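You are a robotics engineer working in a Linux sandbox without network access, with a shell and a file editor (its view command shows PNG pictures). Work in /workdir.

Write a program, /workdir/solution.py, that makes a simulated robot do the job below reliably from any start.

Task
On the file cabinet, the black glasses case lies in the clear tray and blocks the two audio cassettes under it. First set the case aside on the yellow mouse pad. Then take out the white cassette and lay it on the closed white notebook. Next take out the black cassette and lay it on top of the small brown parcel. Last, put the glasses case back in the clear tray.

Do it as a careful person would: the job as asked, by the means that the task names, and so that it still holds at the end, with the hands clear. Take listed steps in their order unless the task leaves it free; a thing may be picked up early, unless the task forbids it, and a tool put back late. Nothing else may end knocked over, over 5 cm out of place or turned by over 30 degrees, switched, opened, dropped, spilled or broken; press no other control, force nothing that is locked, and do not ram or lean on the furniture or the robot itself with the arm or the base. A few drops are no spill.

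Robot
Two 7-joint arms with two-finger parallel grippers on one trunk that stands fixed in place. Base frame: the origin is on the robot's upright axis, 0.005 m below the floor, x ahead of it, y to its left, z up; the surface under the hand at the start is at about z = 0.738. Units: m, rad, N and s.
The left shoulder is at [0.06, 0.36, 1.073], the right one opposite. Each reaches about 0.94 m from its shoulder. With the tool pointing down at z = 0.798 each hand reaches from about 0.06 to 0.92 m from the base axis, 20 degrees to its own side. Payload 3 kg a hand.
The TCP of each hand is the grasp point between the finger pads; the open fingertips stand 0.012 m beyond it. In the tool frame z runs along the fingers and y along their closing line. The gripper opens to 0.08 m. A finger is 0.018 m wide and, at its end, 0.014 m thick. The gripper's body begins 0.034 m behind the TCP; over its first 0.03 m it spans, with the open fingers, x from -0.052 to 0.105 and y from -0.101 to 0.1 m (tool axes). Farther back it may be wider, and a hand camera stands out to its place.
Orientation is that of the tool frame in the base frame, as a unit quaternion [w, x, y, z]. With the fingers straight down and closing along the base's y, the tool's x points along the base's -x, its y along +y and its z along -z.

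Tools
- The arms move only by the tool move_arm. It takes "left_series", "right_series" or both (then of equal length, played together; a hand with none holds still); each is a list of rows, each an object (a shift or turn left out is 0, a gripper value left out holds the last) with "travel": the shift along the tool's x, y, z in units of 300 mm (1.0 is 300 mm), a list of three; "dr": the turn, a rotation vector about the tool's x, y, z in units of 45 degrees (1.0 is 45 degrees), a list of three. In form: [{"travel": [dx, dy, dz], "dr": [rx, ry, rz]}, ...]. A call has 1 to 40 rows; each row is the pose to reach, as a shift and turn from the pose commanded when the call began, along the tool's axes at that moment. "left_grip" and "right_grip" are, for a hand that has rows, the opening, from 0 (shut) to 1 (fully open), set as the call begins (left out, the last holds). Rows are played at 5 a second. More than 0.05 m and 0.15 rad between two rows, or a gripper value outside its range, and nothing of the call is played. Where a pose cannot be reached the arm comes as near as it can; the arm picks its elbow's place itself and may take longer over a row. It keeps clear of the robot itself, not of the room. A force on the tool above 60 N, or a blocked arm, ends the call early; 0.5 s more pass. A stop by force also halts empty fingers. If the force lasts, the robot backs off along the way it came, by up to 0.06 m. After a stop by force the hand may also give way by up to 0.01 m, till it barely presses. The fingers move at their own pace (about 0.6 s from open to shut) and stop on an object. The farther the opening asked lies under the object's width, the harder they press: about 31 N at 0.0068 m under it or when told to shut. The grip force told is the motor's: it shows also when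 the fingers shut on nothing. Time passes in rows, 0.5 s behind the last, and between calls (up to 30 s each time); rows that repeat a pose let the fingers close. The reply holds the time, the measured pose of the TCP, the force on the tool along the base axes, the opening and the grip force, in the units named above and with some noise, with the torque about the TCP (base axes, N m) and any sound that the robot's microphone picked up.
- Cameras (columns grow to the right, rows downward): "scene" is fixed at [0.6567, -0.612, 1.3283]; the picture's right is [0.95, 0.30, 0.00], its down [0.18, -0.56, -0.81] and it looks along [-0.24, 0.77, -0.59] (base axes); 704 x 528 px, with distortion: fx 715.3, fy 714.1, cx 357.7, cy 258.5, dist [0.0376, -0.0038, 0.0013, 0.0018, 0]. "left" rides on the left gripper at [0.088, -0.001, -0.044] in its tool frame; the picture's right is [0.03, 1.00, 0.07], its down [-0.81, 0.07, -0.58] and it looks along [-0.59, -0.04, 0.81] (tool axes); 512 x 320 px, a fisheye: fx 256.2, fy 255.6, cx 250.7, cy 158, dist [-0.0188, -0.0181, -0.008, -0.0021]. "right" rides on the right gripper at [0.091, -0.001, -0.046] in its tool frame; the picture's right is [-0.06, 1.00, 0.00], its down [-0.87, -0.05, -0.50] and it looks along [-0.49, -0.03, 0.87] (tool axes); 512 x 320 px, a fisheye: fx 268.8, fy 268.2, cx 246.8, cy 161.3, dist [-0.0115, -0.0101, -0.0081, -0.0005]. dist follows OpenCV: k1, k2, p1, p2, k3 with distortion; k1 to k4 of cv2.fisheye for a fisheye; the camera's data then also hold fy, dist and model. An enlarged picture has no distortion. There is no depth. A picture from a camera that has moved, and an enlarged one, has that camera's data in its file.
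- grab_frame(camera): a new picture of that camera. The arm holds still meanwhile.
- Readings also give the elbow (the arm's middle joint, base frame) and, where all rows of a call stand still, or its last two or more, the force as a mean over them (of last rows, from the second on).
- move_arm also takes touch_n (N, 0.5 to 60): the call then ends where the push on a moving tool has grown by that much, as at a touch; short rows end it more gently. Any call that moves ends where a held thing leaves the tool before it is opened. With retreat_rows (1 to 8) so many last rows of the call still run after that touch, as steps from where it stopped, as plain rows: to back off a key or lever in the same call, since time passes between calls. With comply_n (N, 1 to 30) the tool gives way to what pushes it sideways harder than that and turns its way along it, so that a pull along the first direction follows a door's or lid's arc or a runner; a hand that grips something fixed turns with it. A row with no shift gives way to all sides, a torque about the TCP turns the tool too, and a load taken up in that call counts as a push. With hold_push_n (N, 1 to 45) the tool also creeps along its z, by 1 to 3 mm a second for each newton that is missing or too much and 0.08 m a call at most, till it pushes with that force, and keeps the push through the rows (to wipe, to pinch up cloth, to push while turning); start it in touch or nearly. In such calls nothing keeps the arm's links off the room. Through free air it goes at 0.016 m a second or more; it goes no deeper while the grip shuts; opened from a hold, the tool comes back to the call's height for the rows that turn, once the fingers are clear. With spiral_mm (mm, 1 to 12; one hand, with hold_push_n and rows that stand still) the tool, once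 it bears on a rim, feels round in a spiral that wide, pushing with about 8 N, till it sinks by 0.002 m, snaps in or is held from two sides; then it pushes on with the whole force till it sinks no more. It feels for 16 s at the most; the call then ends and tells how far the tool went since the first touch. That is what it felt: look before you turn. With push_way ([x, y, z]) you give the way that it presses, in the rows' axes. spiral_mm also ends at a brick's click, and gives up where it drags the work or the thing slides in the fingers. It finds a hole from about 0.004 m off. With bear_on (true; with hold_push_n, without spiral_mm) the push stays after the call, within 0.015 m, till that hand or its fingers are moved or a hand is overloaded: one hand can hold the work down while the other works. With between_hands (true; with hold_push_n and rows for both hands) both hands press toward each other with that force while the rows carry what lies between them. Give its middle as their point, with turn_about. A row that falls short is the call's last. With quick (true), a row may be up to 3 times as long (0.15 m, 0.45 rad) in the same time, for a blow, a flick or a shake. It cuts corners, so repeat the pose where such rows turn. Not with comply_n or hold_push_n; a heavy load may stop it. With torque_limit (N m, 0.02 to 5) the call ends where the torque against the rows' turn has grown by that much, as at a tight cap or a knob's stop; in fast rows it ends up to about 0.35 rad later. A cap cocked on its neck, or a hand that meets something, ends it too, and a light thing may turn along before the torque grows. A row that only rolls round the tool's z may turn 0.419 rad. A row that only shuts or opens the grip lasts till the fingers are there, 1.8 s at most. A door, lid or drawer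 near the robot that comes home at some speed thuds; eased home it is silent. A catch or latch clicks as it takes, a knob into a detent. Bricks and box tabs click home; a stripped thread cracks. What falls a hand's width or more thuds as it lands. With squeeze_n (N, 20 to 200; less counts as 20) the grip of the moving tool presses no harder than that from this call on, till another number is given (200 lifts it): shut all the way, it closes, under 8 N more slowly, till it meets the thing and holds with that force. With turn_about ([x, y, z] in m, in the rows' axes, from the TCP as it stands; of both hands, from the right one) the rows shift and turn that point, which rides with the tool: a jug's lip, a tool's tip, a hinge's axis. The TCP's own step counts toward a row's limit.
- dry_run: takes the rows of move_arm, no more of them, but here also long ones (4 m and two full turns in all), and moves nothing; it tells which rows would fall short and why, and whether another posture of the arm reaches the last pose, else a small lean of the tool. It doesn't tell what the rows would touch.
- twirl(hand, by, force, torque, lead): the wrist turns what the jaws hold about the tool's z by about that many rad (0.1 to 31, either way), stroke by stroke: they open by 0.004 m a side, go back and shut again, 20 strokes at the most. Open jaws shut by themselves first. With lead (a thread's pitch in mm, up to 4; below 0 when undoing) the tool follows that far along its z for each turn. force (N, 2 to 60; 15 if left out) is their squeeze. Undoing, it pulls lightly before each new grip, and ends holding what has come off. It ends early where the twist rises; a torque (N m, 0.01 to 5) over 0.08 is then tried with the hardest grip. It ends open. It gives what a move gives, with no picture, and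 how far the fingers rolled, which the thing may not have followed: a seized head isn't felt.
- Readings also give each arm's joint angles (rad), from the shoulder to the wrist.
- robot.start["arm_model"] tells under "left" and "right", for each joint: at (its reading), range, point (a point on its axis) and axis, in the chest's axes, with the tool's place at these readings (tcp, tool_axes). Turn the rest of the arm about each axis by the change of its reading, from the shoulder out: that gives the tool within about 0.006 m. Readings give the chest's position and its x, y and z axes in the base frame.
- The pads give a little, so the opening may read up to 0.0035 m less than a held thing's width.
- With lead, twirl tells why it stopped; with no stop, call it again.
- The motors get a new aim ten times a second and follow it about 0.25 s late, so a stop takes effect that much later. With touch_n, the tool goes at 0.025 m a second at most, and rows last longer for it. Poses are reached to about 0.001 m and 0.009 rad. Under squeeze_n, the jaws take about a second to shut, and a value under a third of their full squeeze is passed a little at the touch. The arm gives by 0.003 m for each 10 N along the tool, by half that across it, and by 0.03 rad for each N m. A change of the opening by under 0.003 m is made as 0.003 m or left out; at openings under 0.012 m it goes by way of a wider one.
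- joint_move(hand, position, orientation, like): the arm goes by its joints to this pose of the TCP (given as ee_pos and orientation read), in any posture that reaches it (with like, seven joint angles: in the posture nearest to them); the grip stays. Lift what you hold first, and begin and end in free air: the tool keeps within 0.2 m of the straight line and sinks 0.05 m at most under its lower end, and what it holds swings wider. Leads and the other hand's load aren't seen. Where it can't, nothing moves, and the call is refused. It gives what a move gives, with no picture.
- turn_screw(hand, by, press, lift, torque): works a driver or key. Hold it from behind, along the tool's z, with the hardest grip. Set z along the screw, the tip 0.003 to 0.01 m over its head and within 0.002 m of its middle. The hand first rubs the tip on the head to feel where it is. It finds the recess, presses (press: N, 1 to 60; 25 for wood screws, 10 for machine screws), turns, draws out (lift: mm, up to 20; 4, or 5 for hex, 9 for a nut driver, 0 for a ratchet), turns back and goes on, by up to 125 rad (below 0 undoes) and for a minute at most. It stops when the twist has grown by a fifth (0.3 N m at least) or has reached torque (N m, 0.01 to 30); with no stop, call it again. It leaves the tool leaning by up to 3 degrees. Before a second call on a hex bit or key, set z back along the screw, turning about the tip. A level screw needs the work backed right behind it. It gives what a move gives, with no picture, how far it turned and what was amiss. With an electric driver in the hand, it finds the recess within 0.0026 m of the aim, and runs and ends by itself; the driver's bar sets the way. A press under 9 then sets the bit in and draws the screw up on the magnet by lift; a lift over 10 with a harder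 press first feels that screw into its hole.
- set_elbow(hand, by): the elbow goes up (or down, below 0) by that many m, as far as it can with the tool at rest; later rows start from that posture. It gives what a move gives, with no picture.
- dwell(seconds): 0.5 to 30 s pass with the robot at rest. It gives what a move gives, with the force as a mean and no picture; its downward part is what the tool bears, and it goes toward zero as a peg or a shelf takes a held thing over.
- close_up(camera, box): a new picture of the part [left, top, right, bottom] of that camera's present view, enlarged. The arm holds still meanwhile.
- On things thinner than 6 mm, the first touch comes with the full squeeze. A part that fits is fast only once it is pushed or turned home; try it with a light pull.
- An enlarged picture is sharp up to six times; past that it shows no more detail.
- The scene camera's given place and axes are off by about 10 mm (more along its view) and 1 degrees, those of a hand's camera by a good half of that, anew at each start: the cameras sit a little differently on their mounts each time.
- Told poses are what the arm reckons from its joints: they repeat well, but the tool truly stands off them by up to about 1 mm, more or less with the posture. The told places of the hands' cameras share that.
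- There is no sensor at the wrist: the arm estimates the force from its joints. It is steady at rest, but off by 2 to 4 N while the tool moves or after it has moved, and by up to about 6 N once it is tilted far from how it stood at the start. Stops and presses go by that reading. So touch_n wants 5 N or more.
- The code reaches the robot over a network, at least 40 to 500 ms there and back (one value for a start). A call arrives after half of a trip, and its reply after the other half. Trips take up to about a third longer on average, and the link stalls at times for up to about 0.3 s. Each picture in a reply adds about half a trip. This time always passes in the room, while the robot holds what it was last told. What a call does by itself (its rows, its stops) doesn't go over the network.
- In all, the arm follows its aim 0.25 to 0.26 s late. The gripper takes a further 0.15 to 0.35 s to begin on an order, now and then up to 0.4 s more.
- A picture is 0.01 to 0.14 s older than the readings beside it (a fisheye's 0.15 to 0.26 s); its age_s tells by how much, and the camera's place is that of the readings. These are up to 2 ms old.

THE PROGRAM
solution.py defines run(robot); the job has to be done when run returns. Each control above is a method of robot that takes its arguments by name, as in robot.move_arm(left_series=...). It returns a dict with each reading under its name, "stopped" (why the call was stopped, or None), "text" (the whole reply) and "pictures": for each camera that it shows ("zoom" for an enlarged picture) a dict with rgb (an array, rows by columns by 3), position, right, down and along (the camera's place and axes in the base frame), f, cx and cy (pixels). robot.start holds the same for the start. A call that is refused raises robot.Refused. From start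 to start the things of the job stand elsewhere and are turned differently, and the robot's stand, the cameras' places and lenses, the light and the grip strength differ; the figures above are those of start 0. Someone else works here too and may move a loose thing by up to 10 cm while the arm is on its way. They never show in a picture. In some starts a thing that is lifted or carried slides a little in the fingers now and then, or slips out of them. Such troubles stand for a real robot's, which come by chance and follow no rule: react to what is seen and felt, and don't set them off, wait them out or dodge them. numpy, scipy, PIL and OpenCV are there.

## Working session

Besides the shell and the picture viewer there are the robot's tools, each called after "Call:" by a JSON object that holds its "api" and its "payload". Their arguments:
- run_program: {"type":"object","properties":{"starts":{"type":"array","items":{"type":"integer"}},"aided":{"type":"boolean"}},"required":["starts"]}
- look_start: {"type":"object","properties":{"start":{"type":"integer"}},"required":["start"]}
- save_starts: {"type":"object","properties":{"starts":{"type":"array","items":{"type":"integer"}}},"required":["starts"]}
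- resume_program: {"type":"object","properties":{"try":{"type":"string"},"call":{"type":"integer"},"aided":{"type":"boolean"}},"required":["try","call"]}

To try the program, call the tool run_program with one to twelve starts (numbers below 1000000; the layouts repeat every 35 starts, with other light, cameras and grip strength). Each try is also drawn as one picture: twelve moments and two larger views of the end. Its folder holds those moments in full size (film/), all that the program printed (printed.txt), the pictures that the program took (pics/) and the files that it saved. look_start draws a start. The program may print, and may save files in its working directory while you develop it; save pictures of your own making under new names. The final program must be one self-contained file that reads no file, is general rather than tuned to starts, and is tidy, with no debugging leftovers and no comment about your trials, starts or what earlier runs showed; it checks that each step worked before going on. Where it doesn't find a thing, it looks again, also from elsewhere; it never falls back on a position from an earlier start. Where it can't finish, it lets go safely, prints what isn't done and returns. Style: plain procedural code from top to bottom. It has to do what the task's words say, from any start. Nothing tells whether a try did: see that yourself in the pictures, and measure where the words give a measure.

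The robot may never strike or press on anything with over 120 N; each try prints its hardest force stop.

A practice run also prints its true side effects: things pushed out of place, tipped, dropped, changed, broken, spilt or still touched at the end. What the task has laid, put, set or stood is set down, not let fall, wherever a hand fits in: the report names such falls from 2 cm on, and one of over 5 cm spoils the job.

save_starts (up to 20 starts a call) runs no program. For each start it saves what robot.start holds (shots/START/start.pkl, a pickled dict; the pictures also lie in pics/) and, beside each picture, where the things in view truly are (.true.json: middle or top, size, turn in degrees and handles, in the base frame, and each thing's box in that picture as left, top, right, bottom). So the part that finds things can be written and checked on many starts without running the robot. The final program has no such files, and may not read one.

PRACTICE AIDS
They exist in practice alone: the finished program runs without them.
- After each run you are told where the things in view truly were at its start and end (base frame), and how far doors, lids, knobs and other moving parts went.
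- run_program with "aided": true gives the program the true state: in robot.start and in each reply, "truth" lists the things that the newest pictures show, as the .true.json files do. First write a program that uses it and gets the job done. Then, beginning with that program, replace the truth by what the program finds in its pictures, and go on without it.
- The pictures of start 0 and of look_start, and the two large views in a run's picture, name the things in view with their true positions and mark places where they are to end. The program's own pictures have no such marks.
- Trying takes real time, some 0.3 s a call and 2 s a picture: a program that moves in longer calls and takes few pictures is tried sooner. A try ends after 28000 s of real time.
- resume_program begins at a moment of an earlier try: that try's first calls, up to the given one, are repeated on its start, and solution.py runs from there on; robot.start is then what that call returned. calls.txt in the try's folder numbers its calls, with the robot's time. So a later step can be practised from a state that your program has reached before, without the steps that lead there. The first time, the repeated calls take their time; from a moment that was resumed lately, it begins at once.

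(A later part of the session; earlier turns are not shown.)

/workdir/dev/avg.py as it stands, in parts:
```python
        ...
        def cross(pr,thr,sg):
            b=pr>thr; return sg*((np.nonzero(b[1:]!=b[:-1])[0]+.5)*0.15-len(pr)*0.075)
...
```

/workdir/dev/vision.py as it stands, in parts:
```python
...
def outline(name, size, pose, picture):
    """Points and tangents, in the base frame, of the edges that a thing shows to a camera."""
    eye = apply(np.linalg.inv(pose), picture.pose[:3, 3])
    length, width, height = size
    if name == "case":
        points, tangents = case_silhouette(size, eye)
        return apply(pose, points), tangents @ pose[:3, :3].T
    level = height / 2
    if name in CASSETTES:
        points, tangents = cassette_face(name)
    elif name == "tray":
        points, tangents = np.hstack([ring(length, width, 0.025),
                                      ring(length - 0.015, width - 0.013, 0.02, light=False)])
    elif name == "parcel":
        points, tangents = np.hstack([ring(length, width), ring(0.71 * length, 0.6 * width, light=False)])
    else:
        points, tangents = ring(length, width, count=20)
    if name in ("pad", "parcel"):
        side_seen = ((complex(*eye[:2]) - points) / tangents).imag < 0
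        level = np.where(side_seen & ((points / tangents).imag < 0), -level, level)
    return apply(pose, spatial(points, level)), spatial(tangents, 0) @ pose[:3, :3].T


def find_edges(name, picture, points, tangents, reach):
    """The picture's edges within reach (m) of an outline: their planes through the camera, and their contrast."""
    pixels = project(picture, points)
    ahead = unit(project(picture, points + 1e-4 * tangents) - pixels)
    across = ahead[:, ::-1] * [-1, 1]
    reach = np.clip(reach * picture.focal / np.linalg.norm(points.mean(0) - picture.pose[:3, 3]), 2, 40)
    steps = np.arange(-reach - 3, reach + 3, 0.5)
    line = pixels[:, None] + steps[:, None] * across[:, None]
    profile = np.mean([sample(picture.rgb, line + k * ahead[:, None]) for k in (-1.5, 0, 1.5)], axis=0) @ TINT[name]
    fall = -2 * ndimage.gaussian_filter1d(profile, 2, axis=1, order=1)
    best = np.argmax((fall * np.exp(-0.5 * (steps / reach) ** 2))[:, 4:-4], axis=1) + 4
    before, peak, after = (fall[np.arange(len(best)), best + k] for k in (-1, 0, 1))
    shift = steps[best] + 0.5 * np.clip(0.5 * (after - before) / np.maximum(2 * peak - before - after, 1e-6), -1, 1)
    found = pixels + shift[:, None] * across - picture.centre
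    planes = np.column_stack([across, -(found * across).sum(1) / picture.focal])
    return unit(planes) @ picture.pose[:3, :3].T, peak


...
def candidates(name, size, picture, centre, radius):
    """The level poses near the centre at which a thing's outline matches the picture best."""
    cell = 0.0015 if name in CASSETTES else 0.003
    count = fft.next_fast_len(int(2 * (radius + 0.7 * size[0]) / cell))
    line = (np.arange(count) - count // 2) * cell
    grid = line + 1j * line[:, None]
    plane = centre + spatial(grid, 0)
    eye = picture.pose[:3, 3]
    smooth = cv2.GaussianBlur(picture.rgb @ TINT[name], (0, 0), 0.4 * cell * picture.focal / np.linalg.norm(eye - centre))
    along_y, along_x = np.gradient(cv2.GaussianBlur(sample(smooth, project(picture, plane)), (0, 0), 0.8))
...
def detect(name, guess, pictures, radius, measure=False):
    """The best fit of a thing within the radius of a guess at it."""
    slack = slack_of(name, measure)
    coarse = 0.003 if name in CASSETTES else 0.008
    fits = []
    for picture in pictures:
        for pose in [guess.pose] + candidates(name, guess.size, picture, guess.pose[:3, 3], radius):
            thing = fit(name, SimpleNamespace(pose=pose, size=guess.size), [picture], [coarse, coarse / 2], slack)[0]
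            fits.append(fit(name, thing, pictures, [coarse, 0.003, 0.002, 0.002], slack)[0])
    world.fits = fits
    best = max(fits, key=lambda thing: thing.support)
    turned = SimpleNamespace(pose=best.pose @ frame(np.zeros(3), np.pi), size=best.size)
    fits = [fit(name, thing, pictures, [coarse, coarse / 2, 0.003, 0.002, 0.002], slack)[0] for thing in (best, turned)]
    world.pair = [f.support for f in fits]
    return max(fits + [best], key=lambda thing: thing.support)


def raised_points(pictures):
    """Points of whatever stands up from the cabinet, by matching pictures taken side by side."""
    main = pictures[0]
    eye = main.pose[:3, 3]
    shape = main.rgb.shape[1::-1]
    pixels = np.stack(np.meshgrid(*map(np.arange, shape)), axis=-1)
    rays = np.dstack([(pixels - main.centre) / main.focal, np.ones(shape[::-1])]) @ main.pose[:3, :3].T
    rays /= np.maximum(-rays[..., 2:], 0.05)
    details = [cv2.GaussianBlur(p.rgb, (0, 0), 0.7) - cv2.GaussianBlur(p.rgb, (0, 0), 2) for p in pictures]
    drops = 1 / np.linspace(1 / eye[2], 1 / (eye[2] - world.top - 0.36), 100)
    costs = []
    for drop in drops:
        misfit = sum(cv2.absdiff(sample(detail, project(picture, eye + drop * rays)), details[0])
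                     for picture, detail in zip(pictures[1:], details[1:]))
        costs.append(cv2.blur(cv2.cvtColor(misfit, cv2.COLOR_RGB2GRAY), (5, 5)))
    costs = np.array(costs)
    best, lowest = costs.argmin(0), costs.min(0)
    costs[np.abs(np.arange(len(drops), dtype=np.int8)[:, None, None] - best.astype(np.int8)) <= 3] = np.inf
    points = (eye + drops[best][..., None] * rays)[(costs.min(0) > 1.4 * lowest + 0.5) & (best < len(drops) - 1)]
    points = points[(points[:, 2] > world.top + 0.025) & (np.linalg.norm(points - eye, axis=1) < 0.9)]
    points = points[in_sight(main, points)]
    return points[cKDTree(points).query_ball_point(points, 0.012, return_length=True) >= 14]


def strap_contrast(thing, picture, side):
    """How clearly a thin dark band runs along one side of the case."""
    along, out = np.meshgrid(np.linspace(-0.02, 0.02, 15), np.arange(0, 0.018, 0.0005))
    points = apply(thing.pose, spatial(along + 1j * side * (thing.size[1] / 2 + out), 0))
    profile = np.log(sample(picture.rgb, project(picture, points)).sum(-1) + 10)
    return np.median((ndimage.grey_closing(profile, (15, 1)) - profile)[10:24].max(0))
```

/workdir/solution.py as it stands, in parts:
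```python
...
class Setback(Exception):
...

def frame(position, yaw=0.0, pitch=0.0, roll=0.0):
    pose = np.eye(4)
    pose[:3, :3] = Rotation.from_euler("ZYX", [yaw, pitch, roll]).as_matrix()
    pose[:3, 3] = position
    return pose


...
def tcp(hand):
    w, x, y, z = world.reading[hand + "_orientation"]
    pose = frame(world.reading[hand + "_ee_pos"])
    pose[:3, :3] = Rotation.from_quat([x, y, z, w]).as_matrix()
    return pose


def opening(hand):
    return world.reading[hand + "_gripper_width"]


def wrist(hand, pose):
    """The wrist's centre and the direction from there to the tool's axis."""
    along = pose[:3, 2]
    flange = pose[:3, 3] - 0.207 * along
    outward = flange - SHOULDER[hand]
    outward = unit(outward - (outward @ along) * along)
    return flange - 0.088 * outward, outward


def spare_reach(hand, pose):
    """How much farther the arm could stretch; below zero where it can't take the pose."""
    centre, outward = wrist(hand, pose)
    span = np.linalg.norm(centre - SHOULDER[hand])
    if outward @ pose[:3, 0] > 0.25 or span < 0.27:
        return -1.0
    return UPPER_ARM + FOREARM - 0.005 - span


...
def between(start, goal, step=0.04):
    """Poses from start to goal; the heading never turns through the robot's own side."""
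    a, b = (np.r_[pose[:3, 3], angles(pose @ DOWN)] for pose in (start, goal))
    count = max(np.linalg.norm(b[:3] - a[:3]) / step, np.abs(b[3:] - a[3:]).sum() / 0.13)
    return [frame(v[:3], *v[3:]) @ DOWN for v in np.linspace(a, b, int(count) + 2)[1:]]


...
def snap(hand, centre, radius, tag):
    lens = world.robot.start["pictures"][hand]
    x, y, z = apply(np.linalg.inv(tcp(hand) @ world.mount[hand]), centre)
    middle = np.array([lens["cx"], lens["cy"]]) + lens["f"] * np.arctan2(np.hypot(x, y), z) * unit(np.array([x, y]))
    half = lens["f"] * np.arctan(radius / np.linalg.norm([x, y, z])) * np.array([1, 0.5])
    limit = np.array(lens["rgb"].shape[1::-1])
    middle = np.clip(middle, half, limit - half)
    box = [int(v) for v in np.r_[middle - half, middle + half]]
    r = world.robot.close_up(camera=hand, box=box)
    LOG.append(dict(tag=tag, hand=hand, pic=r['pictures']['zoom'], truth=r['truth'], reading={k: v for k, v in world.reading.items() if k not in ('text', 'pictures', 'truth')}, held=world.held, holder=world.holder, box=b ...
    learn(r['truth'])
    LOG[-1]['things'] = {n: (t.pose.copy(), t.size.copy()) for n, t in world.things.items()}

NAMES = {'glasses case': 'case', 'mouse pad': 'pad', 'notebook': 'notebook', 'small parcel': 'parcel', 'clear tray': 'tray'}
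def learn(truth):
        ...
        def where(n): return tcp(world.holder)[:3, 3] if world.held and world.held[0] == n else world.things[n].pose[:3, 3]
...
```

View /workdir/tmp/a.png

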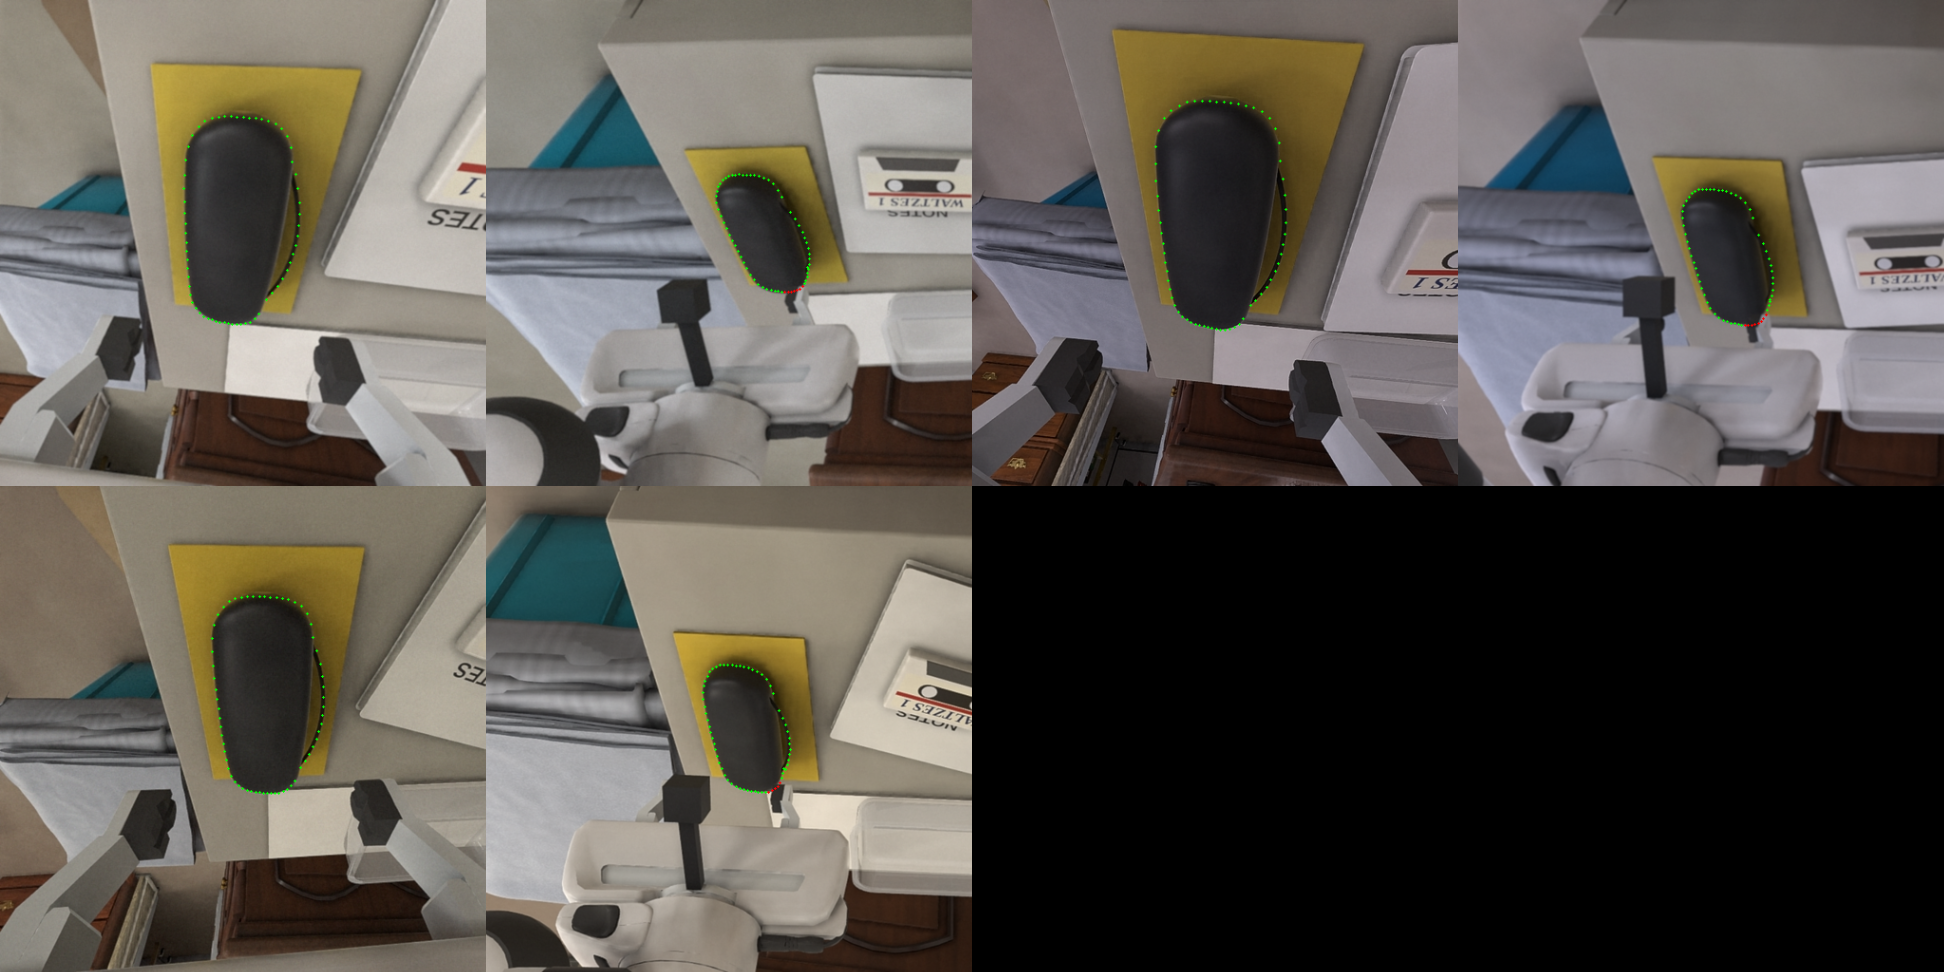

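```bash
cd /workdir/dev && cat > main.py <<'EOF'
"""Set the glasses case aside, lay out the two cassettes from under it, and put the case back.

Things are found by fitting their outlines to enlarged pictures from the two hand cameras.
Poses are 4 x 4 matrices in the base frame. A thing's pose is at its middle, with x along its
length; the strap of the glasses case is on its -y side. A grasp is the tool's pose in that frame.
"""
from contextlib import suppress
from itertools import product
from types import SimpleNamespace

import cv2
import numpy as np
from scipy import fft, ndimage
from scipy.spatial import cKDTree
from scipy.spatial.transform import Rotation

STEPS = (("case", "pad"), ("white", "notebook"), ("black", "parcel"), ("case", "tray"))
LABEL = {"case": "glasses case", "white": "white cassette", "black": "black cassette",
         "pad": "mouse pad", "notebook": "notebook", "parcel": "parcel", "tray": "tray"}
CASSETTES = ("white", "black")
CARRIED = ("case",) + CASSETTES
# Where a thing can change hands when no arm reaches both ends of its way.
STOPOVER = {"case": "pad", "white": "parcel", "black": "white"}

SIZE = {"case": (0.153, 0.059, 0.0385), "white": (0.1, 0.064, 0.011), "black": (0.1, 0.064, 0.011),
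        "pad": (0.195, 0.107, 0.003), "notebook": (0.2, 0.143, 0.0125), "parcel": (0.13, 0.1, 0.06),
        "tray": (0.194, 0.136, 0.039)}
STRAP = 0.01  # how far the strap stands off the case
TRAY_FLOOR = 0.004

# The mix of red, green and blue in which a thing stands out, and how well its edges have to show.
GREY = (1 / 3, 1 / 3, 1 / 3)
TINT = {"case": (-0.6, -0.4, 0), "white": GREY, "black": GREY,
        "pad": (0, 1, -1), "notebook": (0, 0.2, 0.8), "parcel": (1, 0, -1), "tray": GREY}
MIN_CONTRAST = {"case": 3, "white": 4, "black": 4, "pad": 4, "notebook": 2.5, "parcel": 3, "tray": 0.8}
MIN_SUPPORT = {"case": 0.68, "white": 0.78, "black": 0.78, "pad": 0.72, "notebook": 0.8, "parcel": 0.72, "tray": 0.58}

HANDS = ("right", "left")
OTHER = {"right": "left", "left": "right"}
SHOULDER = {"right": np.array([0.06, -0.36, 1.073]), "left": np.array([0.06, 0.36, 1.073])}
UPPER_ARM, FOREARM = 0.3266, 0.3928
TIP = 0.012
OPEN = 0.08
HAND_BALLS = np.array(
    [(0, y, -0.054, 0.021) for y in np.linspace(-0.084, 0.084, 9)]
    + [(0, y, -0.088, 0.034) for y in np.linspace(-0.074, 0.074, 5)]
    + [(0, y, -0.14, 0.045) for y in (-0.055, 0, 0.055)]
    + [(-0.042, 0, -0.066, 0.024), (0.095, 0, -0.068, 0.024), (0.055, 0, -0.086, 0.015)]
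    + [(0, 0, -0.2, 0.055), (0, 0, -0.26, 0.055)])

DOWN = np.diag([-1.0, 1.0, -1.0, 1.0])
UP = np.array([0.0, 0.0, 1.0])
WORK_MIDDLE = np.array([0.68, 0.03, 0.738])
# Views of one spot from all round: the turn from the arm's bearing, the tool's lean and the distance.
ROUND_VIEWS = ((0, -0.35, 0.4), (-1.3, 0, 0.36), (-1.3, -0.1, 0.2), (0, 0.1, 0.2),
               (0, -0.5, 0.2), (1.3, -0.1, 0.2), (1.3, 0, 0.36))

world = SimpleNamespace()


class Setback(Exception):
    """Something did not go as planned."""


# ---------------------------------------------------------------- geometry

def frame(position=(0, 0, 0), yaw=0.0, pitch=0.0, roll=0.0):
    pose = np.eye(4)
    pose[:3, :3] = Rotation.from_euler("ZYX", [yaw, pitch, roll]).as_matrix()
    pose[:3, 3] = position
    return pose


def angles(pose):
    return Rotation.from_matrix(pose[:3, :3]).as_euler("ZYX")


def tool_pose(position, yaw, lean):
    """The tool pointing down, with its fingertips leant ahead along the heading."""
    return frame(position, yaw, -lean) @ DOWN


def raised(pose, by, direction=UP):
    pose = pose.copy()
    pose[:3, 3] += by * direction
    return pose


def apply(pose, points):
    return np.asarray(points) @ pose[:3, :3].T + pose[:3, 3]


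def unit(vectors):
    return vectors / (np.linalg.norm(vectors, axis=-1, keepdims=True) + 1e-12)


def spatial(flat, height):
    """Points in space from complex points in the plane."""
    return np.stack([flat.real, flat.imag, np.broadcast_to(height, flat.shape)], axis=-1)


def bearing(start, end):
    return np.arctan2(end[1] - start[1], end[0] - start[0])


def differ(first, second):
    change = np.linalg.inv(first) @ second
    return np.linalg.norm(change[:3, 3]) > 0.01 or Rotation.from_matrix(change[:3, :3]).magnitude() > 0.15


def altered(record, **changes):
    return SimpleNamespace(**{**vars(record), **changes})


# ---------------------------------------------------------------- the arms and the room round them

def tcp(hand):
    w, x, y, z = world.reading[hand + "_orientation"]
    pose = frame(world.reading[hand + "_ee_pos"])
    pose[:3, :3] = Rotation.from_quat([x, y, z, w]).as_matrix()
    return pose


def opening(hand):
    return world.reading[hand + "_gripper_width"]


def wrist(hand, pose):
    """The wrist's centre and the direction from there to the tool's axis."""
    along = pose[:3, 2]
    flange = pose[:3, 3] - 0.207 * along
    outward = flange - SHOULDER[hand]
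    outward = unit(outward - (outward @ along) * along)
    return flange - 0.088 * outward, outward


def spare_reach(hand, pose):
    """How much farther the arm could stretch; below zero where it can't take the pose."""
    centre, outward = wrist(hand, pose)
    span = np.linalg.norm(centre - SHOULDER[hand])
    if outward @ pose[:3, 0] > 0.25 or span < 0.27:
        return -1.0
    return UPPER_ARM + FOREARM - 0.005 - span


def arm_balls(hand, pose):
    """Balls (x, y, z, radius) that cover the gripper's body, its camera and the forearm."""
    centre = wrist(hand, pose)[0]
    span = np.linalg.norm(SHOULDER[hand] - centre)
    back = (SHOULDER[hand] - centre) / span
    foot = min((span**2 + FOREARM**2 - UPPER_ARM**2) / (2 * span), FOREARM)
    elbow = centre + foot * back + np.sqrt(FOREARM**2 - foot**2) * unit(UP - back[2] * back)
    return np.vstack([np.column_stack([apply(pose, HAND_BALLS[:, :3]), HAND_BALLS[:, 3]]),
                      np.linspace([*centre, 0.09], [*elbow, 0.075], 7)])


def finger_balls(pose, width):
    centres = [(0, side * (width / 2 + max(0.006, height / 2)), TIP - height)
               for side, height in product((-1, 1), np.linspace(0.008, 0.04, 5))]
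    return np.column_stack([apply(pose, centres), np.full(len(centres), 0.008)])


def thing_balls(name, pose):
    length, width, height = world.things[name].size / 2
    radius = max(height, 0.008)
    centres = list(product(np.linspace(radius - length, length - radius, 9),
                           np.linspace(radius - width, width - radius, 5), [0]))
    return np.column_stack([apply(pose, centres), np.full(len(centres), radius + 0.001)])


def thing_points(name):
    thing = world.things[name]
    length, width, height = thing.size
    if name == "tray":
        points = np.vstack([spatial(ring(length - inset, width - inset, 0.02, count=36)[0], level)
                            for inset, level in np.linspace((0.012, height / 2), (0.03, -height / 2), 8)])
    else:
        points = list(product(*(np.linspace(-side / 2, side / 2, int(side / 0.006) + 2) for side in thing.size)))
    return apply(thing.pose, points)


def obstacles(but=None):
    things = [thing_points(name) for name, thing in world.things.items() if thing.support and name != but]
    return cKDTree(np.vstack([*world.clutter.values(), *things]))


def clearance(tree, balls):
    return np.min(np.minimum(tree.query(balls[:, :3], distance_upper_bound=0.14)[0], 0.14) - balls[:, 3])


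# ---------------------------------------------------------------- moving

def between(start, goal, step=0.03):
    """Poses from start to goal; the heading never turns through the robot's own side."""
    first, last = (np.r_[pose[:3, 3], angles(pose @ DOWN)] for pose in (start, goal))
    count = max(np.linalg.norm((last - first)[:3]) / step, np.abs(last - first)[3:].sum() / 0.13)
    return [frame(row[:3], *row[3:]) @ DOWN for row in np.linspace(first, last, int(count) + 2)[1:]]


def play(hand, poses, **options):
    """Move through the poses. Returns why the arm was stopped, if it was."""
    for first in range(0, len(poses), 40):
        steps = np.linalg.inv(tcp(hand)) @ poses[first:first + 40]
        options[hand + "_series"] = [
            {"travel": (step[:3, 3] / 0.3).tolist(),
             "dr": (Rotation.from_matrix(step[:3, :3]).as_rotvec() / (np.pi / 4)).tolist()} for step in steps]
        try:
            world.reading = world.robot.move_arm(**options)
        except world.robot.Refused as refusal:
            raise Setback(f"a move was refused ({refusal})") from refusal
        if world.held:
            world.things[world.held.name].pose = tcp(world.held.hand) @ np.linalg.inv(world.held.grasp)
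        if world.reading["stopped"]:
            break
    return world.reading["stopped"]


def follow(hand, poses):
    """Move through free air and come to rest at the last pose."""
    stop = play(hand, poses + poses[-1:] * 2)
    if stop or differ(tcp(hand), poses[-1]):
        raise Setback(stop or f"the {hand} arm fell short")


def glide(hand, goal):
    follow(hand, between(tcp(hand), goal, 0.015))


def feel(hand, goal):
    """Creep to the goal, or till something is touched."""
    play(hand, between(tcp(hand), goal, 0.002), touch_n=7)


def set_grip(hand, width):
    play(hand, [tcp(hand)] * 2, **{hand + "_grip": float(min(width / OPEN, 1))})


def travel(hand, goal):
    """Go up, across and down to the goal, no higher than is needed to clear what is in the way."""
    start = tcp(hand)
    held = world.held if world.held and world.held.hand == hand else None
    tree = obstacles(but=held and held.name)
    routes = []
    for height in min(start[2, 3], goal[2, 3]) + np.arange(0, 0.34, 0.01):
        corners = [raised(end, max(0, height - end[2, 3])) for end in (start, goal)]
        corners = [raised(corner, np.clip(-spare_reach(hand, corner), 0, 0.05), unit(SHOULDER[hand] - corner[:3, 3]))
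                   for corner in corners]
        across = between(*corners, 0.01)
        balls = [arm_balls(hand, pose) for pose in across] + [finger_balls(pose, opening(hand)) for pose in across]
        if held:
            balls += [thing_balls(held.name, pose @ np.linalg.inv(held.grasp)) for pose in across]
        lack = max(0, 0.015 - clearance(tree, np.vstack(balls)))
        routes.append((lack + 0.04 * height, [start, *corners, goal]))
        if lack == 0 or height > world.top + 0.36:
            break
    corners = min(routes, key=lambda route: route[0])[1]
    follow(hand, [pose for leg in zip(corners, corners[1:]) for pose in between(*leg, 0.02 if held else 0.035)])


def watch_pose(hand):
    """High up on the hand's own side, with the whole cabinet in view."""
    position = np.array([0.36, 0.9 * SHOULDER[hand][1], 1.17])
    return tool_pose(position, bearing(position, WORK_MIDDLE), 0.25)


def park(hand):
    if differ(tcp(hand), watch_pose(hand)):
        travel(hand, watch_pose(hand))


# ---------------------------------------------------------------- pictures

def camera_pose(shot):
    pose = frame(shot["position"])
    pose[:3, :3] = Rotation.from_matrix(np.column_stack([shot["right"], shot["down"], shot["along"]])).as_matrix()
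    return pose


def take_picture(hand, centre, radius):
    """An enlarged picture from a hand's camera of what lies within the radius of the centre."""
    lens = world.robot.start["pictures"][hand]
    sight = apply(np.linalg.inv(tcp(hand) @ world.mount[hand]), centre)
    middle = [lens["cx"], lens["cy"]] + lens["f"] * np.arccos(unit(sight)[2]) * unit(sight[:2])
    limit = np.array(lens["rgb"].shape[1::-1])
    half = lens["f"] * min(np.arctan(radius / np.linalg.norm(sight)), 0.8) * np.array([1, 0.5])
    middle = np.clip(middle, half, limit - half)
    box = [int(value) for value in np.r_[middle - half, middle + half]]
    shot = world.robot.close_up(camera=hand, box=box)["pictures"]["zoom"]
    pose = camera_pose(shot) @ world.correction[hand]
    balls = np.vstack([arm_balls(side, tcp(side)) for side in HANDS]
                      + [finger_balls(tcp(side), opening(side)) + [0, 0, 0, 0.005] for side in HANDS])
    balls = balls[np.linalg.norm(balls[:, :3] - pose[:3, 3], axis=1) > balls[:, 3] + 0.03]
    return SimpleNamespace(rgb=shot["rgb"].astype(np.float32), pose=pose, focal=shot["f"],
                           centre=np.array([shot["cx"], shot["cy"]]), balls=balls)


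def pictures_round(hand, centre, radius, views):
    """Pictures of a spot from those of the views that an empty hand can safely take."""
    park(OTHER[hand])
    tree = obstacles()
    pictures = []
    for turn, lean, nearest in views:
        for distance in nearest + np.arange(0, 0.2, 0.03):
            pose = tool_pose(np.zeros(3), bearing(SHOULDER[hand], centre) + turn, lean)
            pose[:3, 3] = centre - apply(pose @ world.mount[hand], [0, 0, distance])
            room = clearance(tree, np.vstack([arm_balls(hand, pose), finger_balls(pose, OPEN)]))
            if spare_reach(hand, pose) > 0 and room > 0.025 and pose[2, 3] > world.top + 0.09:
                travel(hand, pose)
                pictures.append(take_picture(hand, centre, radius))
                break
    return pictures


def project(picture, points):
    local = (points - picture.pose[:3, 3]) @ picture.pose[:3, :3]
    return picture.centre + picture.focal * local[..., :2] / np.maximum(local[..., 2:], 1e-3)


def sample(image, pixels):
    pixels = pixels.astype(np.float32)
    return cv2.remap(image, pixels[..., 0], pixels[..., 1], cv2.INTER_LINEAR, borderMode=cv2.BORDER_REPLICATE)


def in_sight(picture, points):
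    """Which points lie within the picture and behind none of its balls."""
    pixels = project(picture, points)
    seen = np.all((pixels > 3) & (pixels < np.array(picture.rgb.shape[1::-1]) - 4), axis=-1)
    rays = points - picture.pose[:3, 3]
    centres = picture.balls[:, :3] - picture.pose[:3, 3]
    along = unit(rays) @ centres.T
    crossed = (centres**2).sum(1) - along**2 < picture.balls[:, 3] ** 2
    return seen & ~np.any(crossed & (along > 0) & (along < np.linalg.norm(rays, axis=-1)[..., None]), axis=-1)


# ---------------------------------------------------------------- outlines

def ring(length, width, radius=0.0, centre=0j, light=True, count=12):
    """Complex points and tangents round a rounded rectangle; the lighter side is on the left."""
    side = (np.arange(count) + 0.5) / count
    points, tangents = [], []
    for quarter, (out, across) in enumerate([(length, width), (width, length)] * 2):
        turn = 1j**quarter
        if across > 2 * radius:
            points.append(turn * (out / 2 + 1j * (side - 0.5) * (across - 2 * radius) * 0.95))
            tangents.append(np.full(count, turn * 1j))
        if radius:
            arc = np.exp(0.5j * np.pi * side[1::3])
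            points.append(turn * (complex(out / 2 - radius, across / 2 - radius) + radius * arc))
            tangents.append(turn * arc * 1j)
    return np.array([centre + np.concatenate(points), np.concatenate(tangents) * (1 if light else -1)])


def stroke(start, end, count=12):
    return np.array([np.linspace(start, end, count + 2)[1:-1], np.full(count, (end - start) / abs(end - start))])


def cassette_face(name):
    """The edges on a cassette's face: window, stripe, hubs, and head guard or label."""
    edges = [ring(0.06, 0.0154, 0.0077, light=False), stroke(-0.045 + 0.0131j, 0.045 + 0.0131j)]
    edges += [ring(0.013, 0.013, 0.0065, centre=x) for x in (-0.021, 0.021)]
    edges = [edge[:, np.abs(edge[0].imag - 0.0075) > 0.002] for edge in edges]
    if name == "white":
        edges += [stroke(-0.035 - 0.031j, -0.03 - 0.0176j, 5), stroke(-0.03 - 0.0176j, 0.03 - 0.0176j, 20),
                  stroke(0.03 - 0.0176j, 0.035 - 0.031j, 5)]
    else:
        edges += [ring(0.091, 0.0414, centre=0.0065j)]
    return np.hstack(edges)


def case_silhouette(size, eye):
    """The rim of the case, a superellipsoid with a bowed strap, as it is seen from the eye."""
    half = size / 2
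    toward = unit(eye / half)
    first = unit(np.cross(toward, [0.01, 1, 0.02]))
    around = np.linspace(0, 2 * np.pi, 64, endpoint=False)[:, None]
    outward = np.cos(around) * first + np.sin(around) * np.cross(toward, first)
    angle, step = np.full_like(around, 1.3), 0.65
    for _ in range(9):
        ray = np.cos(angle) * toward + np.sin(angle) * outward
        girth = np.linalg.norm(ray[:, 1:], 2.9, axis=1, keepdims=True)
        points = half * ray / (np.abs(ray[:, :1]) ** 4.5 + girth**4.5) ** (1 / 4.5)
        normals = np.sign(ray) * np.hstack([np.abs(ray[:, :1]) ** 3.5, girth**1.6 * np.abs(ray[:, 1:]) ** 1.9]) / half
        angle, step = angle + step * np.sign(((eye - points) * normals).sum(1, keepdims=True)), step / 2
    along = points[:, 0]
    strap = spatial(along - 1j * (half[1] + STRAP - 0.001 - 3.8 * along**2), 0) + 0.001 * unit(normals)
    outside = (((strap - points) * normals).sum(1) > 0) & (np.abs(along) < 0.055)
    points[outside] = strap[outside]
    return points, unit(np.cross(eye - points, normals))


def outline(name, size, pose, picture):
    """Points and tangents, in the base frame, of the edges that a thing shows to a camera."""
    eye = apply(np.linalg.inv(pose), picture.pose[:3, 3])
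    length, width, height = size
    if name == "case":
        points, tangents = case_silhouette(size, eye)
        return apply(pose, points), tangents @ pose[:3, :3].T
    if name in CASSETTES:
        points, tangents = cassette_face(name)
    elif name == "tray":
        points, tangents = np.hstack([ring(length, width, 0.025),
                                      ring(length - 0.015, width - 0.013, 0.02, light=False)])
    elif name == "parcel":
        points, tangents = np.hstack([ring(length, width), ring(0.71 * length, 0.6 * width, light=False)])
    else:
        points, tangents = ring(length, width, count=20)
    level = height / 2
    if name in ("pad", "parcel"):
        side_shows = (((complex(*eye[:2]) - points) / tangents).imag < 0) & ((points / tangents).imag < 0)
        level = np.where(side_shows, -level, level)
    return apply(pose, spatial(points, level)), spatial(tangents, 0) @ pose[:3, :3].T


# ---------------------------------------------------------------- matching outlines to pictures

def find_edges(name, picture, points, tangents, reach):
    """The picture's edges within reach (m) of an outline: their planes through the camera, and their contrast."""
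    pixels = project(picture, points)
    ahead = unit(project(picture, points + 1e-4 * tangents) - pixels)
    across = ahead[:, ::-1] * [-1, 1]
    reach = np.clip(reach * picture.focal / np.linalg.norm(points.mean(0) - picture.pose[:3, 3]), 2, 40)
    steps = np.arange(-reach - 3, reach + 3, 0.5)
    line = pixels[:, None] + steps[:, None] * across[:, None]
    profile = np.mean([sample(picture.rgb, line + k * ahead[:, None]) for k in (-1.5, 0, 1.5)], axis=0) @ TINT[name]
    fall = -2 * ndimage.gaussian_filter1d(profile, 2, axis=1, order=1)
    best = np.argmax((fall * np.exp(-0.5 * (steps / reach) ** 2))[:, 4:-4], axis=1) + 4
    before, peak, after = (fall[np.arange(len(best)), best + k] for k in (-1, 0, 1))
    shift = steps[best] + 0.5 * np.clip(0.5 * (after - before) / np.maximum(2 * peak - before - after, 1e-6), -1, 1)
    found = pixels + shift[:, None] * across - picture.centre
    planes = np.column_stack([across, -(found * across).sum(1) / picture.focal])
    return unit(planes) @ picture.pose[:3, :3].T, peak


def fit(name, thing, pictures, reaches, calibrating=False):
    """Fit a thing's outline to the pictures' edges, in one round for each reach.

    The unknowns are its place (3), turn (3), size (2) and, when calibrating, the camera's place (3) and
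    turn (3). Returns the thing, with the share of its outline that the edges support, and the camera's change.
    """
    rise, tilt = (0.015, 0.2) if name in CARRIED else (0.02 * calibrating, 0)
    slack = np.r_[0.05, 0.05, rise, tilt, tilt, 0.3, [0.03 * (name not in CASSETTES)] * 2,
                  [0.007 * calibrating] * 3, [0.012 * calibrating] * 3]
    stretch = np.eye(3, 2) if name == "notebook" else np.array([[1, 0]] * 3)
    pose, size, total = thing.pose.copy(), thing.size.copy(), np.zeros(14)
    for reach in reaches:
        slopes, gaps, hits = [], [], []
        for picture in pictures:
            picture = altered(picture, pose=picture.pose @ frame(total[8:11], *total[:10:-1]))
            points, tangents = outline(name, size, pose, picture)
            planes, contrast = find_edges(name, picture, points, tangents, reach)
            rays, arms, axes = points - picture.pose[:3, 3], points - pose[:3, 3], picture.pose[:3, :3]
            growth = (planes @ pose[:3, :3]) * (arms @ pose[:3, :3]) @ stretch
            blur = (0.0004 + np.linalg.norm(rays, axis=1) * (0.001 + 0.3 / picture.focal))[:, None]
            slope = np.hstack([planes, np.cross(arms, planes), growth, -planes @ axes, np.cross(planes, rays) @ axes])
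            gap = (planes * rays / blur).sum(1)
            seen, clear = in_sight(picture, points), contrast > MIN_CONTRAST[name]
            slopes.append((slope * slack / blur)[seen & clear])
            gaps.append(gap[seen & clear])
            hits.append((clear * np.exp(-gap**2 / 8))[seen])
        slopes, gaps, hits = np.vstack(slopes), np.concatenate(gaps), np.concatenate(hits)
        step = np.zeros(14)
        for tolerance in (8, 4, 2, 1, 1):
            weighted = slopes.T * 0.1 / (1 + ((gaps + slopes @ step) / tolerance) ** 2)
            step = -np.linalg.solve(weighted @ slopes + np.eye(14), weighted @ gaps + total / np.maximum(slack, 1e-9))
        step *= slack
        total += step
        pose[:3, 3] += step[:3]
        pose[:3, :3] = Rotation.from_rotvec(step[3:6]).as_matrix() @ pose[:3, :3]
        size = np.clip(size * (1 + stretch @ step[6:8]), *np.outer((0.91, 1.09), SIZE[name]))
    support = hits.sum() / max(len(hits), 0.7 * len(points))
    return SimpleNamespace(pose=pose, size=size, support=support), frame(total[8:11], *total[:10:-1])


def candidates(name, size, picture, centre, radius):
    """The level poses near the centre at which a thing's outline matches the picture best."""
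    cell = 0.0015 if name in CASSETTES else 0.003
    count = fft.next_fast_len(int(2 * (radius + 0.7 * size[0]) / cell))
    line = (np.arange(count) - count // 2) * cell
    grid = line + 1j * line[:, None]
    plane = centre + spatial(grid, 0)
    eye = picture.pose[:3, 3]
    image = cv2.GaussianBlur(picture.rgb @ TINT[name], (0, 0), 0.4 * cell * picture.focal / np.linalg.norm(eye - centre))
    along_y, along_x = np.gradient(cv2.GaussianBlur(sample(image, project(picture, plane)), (0, 0), 0.8))
    slope = (along_x + 1j * along_y) * cv2.resize(in_sight(picture, plane[2::4, 2::4]).astype(float), (count, count))
    spectrum = fft.fft2(ndimage.gaussian_filter(slope / (np.abs(slope) + MIN_CONTRAST[name]), 0.8))
    best, best_yaw = np.full(grid.shape, -1.0), np.zeros(grid.shape)
    for yaw in np.radians(np.arange(0, 360, 8) if name in CARRIED else np.arange(0, 180, 4)):
        points, tangents = outline(name, size, frame(centre, yaw), picture)
        flat = eye + (points - eye) * (centre[2] - eye[2]) / (points[:, 2:] - eye[2]) - centre
        columns, rows = (np.round(flat[:, :2] / cell).astype(int) % count).T
        pattern = np.zeros(grid.shape, complex)
        np.add.at(pattern, (rows, columns), (1j * tangents[:, 0] - tangents[:, 1]) / len(points))
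        score = fft.ifft2(spectrum * fft.fft2(pattern).conj()).real
        best, best_yaw = np.maximum(best, score), np.where(score > best, yaw, best_yaw)
    best[np.abs(grid) > radius] = -1
    poses = []
    for _ in range(4):
        peak = np.unravel_index(np.argmax(best), best.shape)
        poses.append(frame(plane[peak], best_yaw[peak]))
        best[np.abs(grid - grid[peak]) < 0.012] = -1
    return poses


def brightness(picture, pose, points):
    return sample(picture.rgb, project(picture, apply(pose, points))).sum(-1) + 10


def strap_contrast(case, picture, side):
    """How clearly a thin dark band runs along one side of the case."""
    along, out = np.meshgrid(np.linspace(-0.02, 0.02, 15), case.size[1] / 2 + np.arange(0, 0.018, 0.0005))
    profile = np.log(brightness(picture, case.pose, spatial(along + 1j * side * out, 0)))
    return np.median((ndimage.grey_closing(profile, (15, 1)) - profile)[10:24].max(0))


def is_lookalike(name, thing, picture):
    """Whether a match is really the other cassette, or the white writing pad under the tray."""
    if name in CASSETTES:
        spots = np.array([[-0.043 - 0.025j, 0.043 - 0.025j], [-0.038, 0.038]])
        shell, label = brightness(picture, thing.pose, spatial(spots, thing.size[2] / 2)).mean(1)
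        return (shell > 0.6 * label) != (name == "white")
    return name == "notebook" and np.linalg.norm((thing.pose - world.things["tray"].pose)[:2, 3]) < 0.1


def detect(name, guess, pictures, radius):
    """The best fit of a thing within the radius of a guess at it."""
    coarse = 0.003 if name in CASSETTES else 0.008
    fits = [altered(guess, support=0)]
    for picture in pictures:
        for pose in [guess.pose] + candidates(name, guess.size, picture, guess.pose[:3, 3], radius):
            thing = fit(name, altered(guess, pose=pose), [picture], [coarse, coarse / 2])[0]
            if not is_lookalike(name, thing, picture):
                fits.append(fit(name, thing, pictures, [coarse, 0.003, 0.002, 0.002])[0])
    best = max(fits, key=lambda thing: thing.support)
    if name == "case":
        turn = strap_contrast(best, pictures[0], 1) > strap_contrast(best, pictures[0], -1) + 0.2
    else:
        turn = name not in CASSETTES and best.pose[:3, 0] @ guess.pose[:3, 0] < 0
    if best.support:
        best = fit(name, altered(best, pose=best.pose @ frame(yaw=np.pi * turn)), pictures, [0.003, 0.002, 0.002])[0]
    return best


def raised_points(pictures):
    """Points of whatever stands up from the cabinet, by matching pictures taken side by side."""
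    main = pictures[0]
    eye, shape = main.pose[:3, 3], main.rgb.shape[:2]
    pixels = np.dstack(np.meshgrid(np.arange(shape[1]), np.arange(shape[0])))
    rays = np.dstack([(pixels - main.centre) / main.focal, np.ones(shape)]) @ main.pose[:3, :3].T
    details = [cv2.GaussianBlur(picture.rgb, (0, 0), 0.7) - cv2.GaussianBlur(picture.rgb, (0, 0), 2)
               for picture in pictures]
    depths = 1 / np.linspace(1 / 2.0, 1 / 0.3, 110)
    costs = np.empty((len(depths), *shape), np.float32)
    for index, depth in enumerate(depths):
        misfit = sum(cv2.absdiff(sample(detail, project(picture, eye + depth * rays)), details[0])
                     for picture, detail in zip(pictures[1:], details[1:]))
        costs[index] = cv2.blur(cv2.cvtColor(misfit, cv2.COLOR_RGB2GRAY), (5, 5))
    best, lowest = costs.argmin(0), costs.min(0)
    for index, cost in enumerate(costs):
        cost[np.abs(best - index) <= 3] = np.inf
    points = (eye + depths[best][..., None] * rays)[(costs.min(0) > 1.4 * lowest + 0.5) & (best < len(depths) - 1)]
    points = points[(points[:, 2] > world.top + 0.025) & (np.linalg.norm(points - WORK_MIDDLE, axis=1) < 0.7)]
    points = points[in_sight(main, points)]
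    return points[cKDTree(points).query_ball_point(points, 0.012, return_length=True) >= 14]


# ---------------------------------------------------------------- finding things

def recognise(name, pictures, radius):
    """Update a thing's pose from the pictures. Returns whether they show it."""
    known = world.things[name]
    hiding = [thing_balls(other, world.things[other].pose)
              for other in CARRIED if other != name and world.things[other].support]
    pictures = [altered(picture, balls=np.vstack([picture.balls, *hiding])) for picture in pictures]
    guesses = [known]
    if name in CARRIED:
        guesses += [altered(known, pose=frame([*known.pose[:2, 3], world.top + known.size[2] / 2 + level]))
                    for level in (0.006, 0.03, 0.06)]
    for guess in guesses:
        thing = detect(name, guess, pictures, radius)
        if thing.support >= MIN_SUPPORT[name]:
            yaw, pitch, roll = angles(thing.pose)
            if name == "case" and abs(roll) < 0.3:
                thing.pose = frame(thing.pose[:3, 3], yaw, pitch)  # it rocks on its round back
            world.things[name] = thing
            return True
    return False


def look_at(name):
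    """Look at a thing with both hands from where they are. Returns whether it was seen."""
    centre = world.things[name].pose[:3, 3]
    near, far = sorted(HANDS, key=lambda hand: np.linalg.norm(tcp(hand)[:3, 3] - centre))
    return recognise(name, [take_picture(near, centre, 0.14), take_picture(far, centre, 0.21)], 0.13)


def locate(name):
    """Find a thing: where it was last seen, else from other sides, else anywhere on the cabinet."""
    if look_at(name):
        return
    centre = world.things[name].pose[:3, 3]
    hands = sorted(HANDS, key=lambda hand: np.linalg.norm(SHOULDER[hand] - centre))
    for (spot, radius, distance), hand, turn in product(((centre, 0.2, 0.28), (WORK_MIDDLE, 0.45, 0.48)), hands, (-1, 1)):
        pictures = pictures_round(hand, spot, radius, ((0, -0.25, distance), (turn, 0, distance)))
        if pictures and recognise(name, pictures, radius + np.linalg.norm((spot - centre)[:2])):
            return
    raise Setback(f"the {LABEL[name]} is nowhere to be seen")


def survey(hand):
    """Map, with a margin, what else stands on the cabinet."""
    pictures = []
    inward = -np.sign(SHOULDER[hand][1]) * watch_pose(hand)[:3, 1]
    for offset in (0.16 * inward, 0.08 * (inward + UP), 0.08 * inward, np.zeros(3)):
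        travel(hand, frame(offset) @ watch_pose(hand))
        pictures.append(take_picture(hand, WORK_MIDDLE + 0.08 * UP, 0.45))
    points = raised_points(pictures[2:] + pictures[:2])
    for thing in world.things.values():
        if thing.support:
            points = points[np.any(np.abs(apply(np.linalg.inv(thing.pose), points)) > thing.size / 2 + 0.02, axis=1)]
    cells = np.unique(np.round(points / 0.01), axis=0)[:, None] + list(product((-1, 0, 1), repeat=3))
    world.clutter[hand] = 0.01 * np.unique(cells.reshape(-1, 3), axis=0)


def calibrate(hand):
    """Find how a hand's camera truly sits, and the cabinet's height, from views all round the mouse pad."""
    for turn in (None, 0, -0.8, 0.8):
        overview = ([take_picture(hand, WORK_MIDDLE, 0.5)] if turn is None
                    else pictures_round(hand, WORK_MIDDLE, 0.5, [(turn, -0.2, 0.5)]))
        if not overview or not recognise("pad", overview, 0.45):
            continue
        pictures = overview + pictures_round(hand, world.things["pad"].pose[:3, 3], 0.135, ROUND_VIEWS)
        reaches = [0.03, 0.03, 0.015, 0.008, 0.004, 0.002, 0.002]
        pad, change = fit("pad", world.things["pad"], pictures, reaches, calibrating=True)
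        if len(pictures) >= 5 and pad.support > 0.93:
            world.correction[hand] = change
            world.things["pad"], world.top = pad, pad.pose[2, 3] - pad.size[2] / 2
            return park(hand)
    raise Setback(f"the {hand} camera could not be set up on the mouse pad")


def expect(name, position, base):
    """Note where to look first for a thing that has not been seen yet."""
    size = np.array(SIZE[name])
    world.things[name] = SimpleNamespace(pose=frame([*position[:2], base + size[2] / 2]), size=size, support=0)


def explore():
    """Raise the hands, set up their cameras and find the things."""
    for hand in HANDS:
        above = raised(tcp(hand), max(0, 1.12 - tcp(hand)[2, 3]))
        follow(hand, between(tcp(hand), above) + between(above, watch_pose(hand)))
    for hand in HANDS:
        survey(hand)
    expect("pad", WORK_MIDDLE, world.top)
    for hand in HANDS:
        calibrate(hand)
    overview = [take_picture(hand, WORK_MIDDLE, 0.42) for hand in HANDS]
    for name, level in (("case", 0.03), ("tray", 0.004), ("notebook", 0), ("parcel", 0)):
        expect(name, world.things["case"].pose[:3, 3] if name == "tray" else WORK_MIDDLE, world.top + level)
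        if name == "tray" or not recognise(name, overview, 0.45):
            locate(name)
    for name, level in (("white", SIZE["black"][2]), ("black", 0)):
        expect(name, world.things["tray"].pose[:3, 3], surface("tray")[2, 3] + level)


# ---------------------------------------------------------------- planning

def surface(place):
    """The middle of the face on which things are laid."""
    thing = world.things[place]
    return raised(thing.pose, TRAY_FLOOR - thing.size[2] / 2 if place == "tray" else thing.size[2] / 2)


def rests_on(name, place):
    thing = world.things[name]
    pose = np.linalg.inv(surface(place)) @ thing.pose
    return (np.linalg.norm(pose[:2, 3]) < world.things[place].size[1] / 4
            and abs(pose[2, 3] - thing.size[2] / 2) < 0.009 and abs(pose[2, 0]) < 0.12)


def pose_cost(hand, pose, tree):
    """How awkward a pose is: near the end of the reach, near other things or with the wrist wound up."""
    spare = spare_reach(hand, pose)
    room = clearance(tree, np.vstack([arm_balls(hand, pose), arm_balls(hand, raised(pose, 0.05))])) if spare > 0 else -1
    if room < -0.012:
        return np.inf
    winding = 1 + wrist(hand, pose)[1] @ pose[:3, 0]
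    return 30 * max(0, 0.015 - spare) + 2 * max(0, 1 - room / 0.015) ** 2 + 0.2 * winding


def best_lay(hand, name, grasp, place, tree):
    """The cost and the tool's pose of the best way to lay a thing in the middle of a place."""
    aside = STRAP / 2 if name == "case" else 0
    options = []
    for turn in (0, np.pi) if name == "case" else np.radians(np.arange(0, 360, 15)):
        pose = surface(place) @ frame(yaw=turn) @ frame([0, aside, world.things[name].size[2] / 2]) @ grasp
        options.append((pose_cost(hand, pose, tree) + 0.2 * (abs(np.sin(2 * turn)) + abs(np.sin(turn))), pose))
    return min(options, key=lambda option: option[0])


def grips(name, tree):
    """The ways to grip a thing across its width as it lies, the cheapest first: cost, hand and grasp."""
    options = []
    for turn, lean, shift in product((0, np.pi), (-0.4, -0.2, 0, 0.1, 0.2, 0.3, 0.4), (-0.03, -0.015, 0, 0.01, 0.02, 0.03)):
        if name == "case":
            if lean > 0 and shift < 0.09 * lean:  # the camera would come down on it
                continue
            middle, width = (0, -STRAP / 2, 0.002), OPEN
        else:
            middle, width = (0, 0, TIP * np.cos(lean) + 0.007 * abs(np.sin(lean)) - 0.0025), 0.067
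        grasp = frame(middle, turn) @ tool_pose([-shift, 0, 0], 0, lean)
        pose = world.things[name].pose @ grasp
        squeeze = max(0, -clearance(tree, finger_balls(pose, width)))
        failures = sum(not differ(pose, failed) for failed in world.failed_grips)
        cost = 1.5 * (abs(lean) + np.arccos(min(1, -pose[2, 2]))) + 1000 * shift**2 + 10 * abs(shift) + 300 * squeeze + failures
        if squeeze < 0.005:
            options += [(cost + pose_cost(hand, pose, tree), hand, grasp) for hand in HANDS]
    return sorted((option for option in options if option[0] < np.inf), key=lambda option: option[0])


def choose_plan(name, place):
    """The hand and grasp with which to take a thing, and whether to the place or to a stopover."""
    tree = obstacles(but=name)
    targets = {place: 0}
    if STOPOVER[name] != place and not rests_on(name, STOPOVER[name]):
        targets[STOPOVER[name]] = 1.5
    best, plan = np.inf, None
    for (cost, hand, grasp), (target, detour) in product(grips(name, tree), targets.items()):
        if cost + detour < best:
            cost += detour + best_lay(hand, name, grasp, target, tree)[0]
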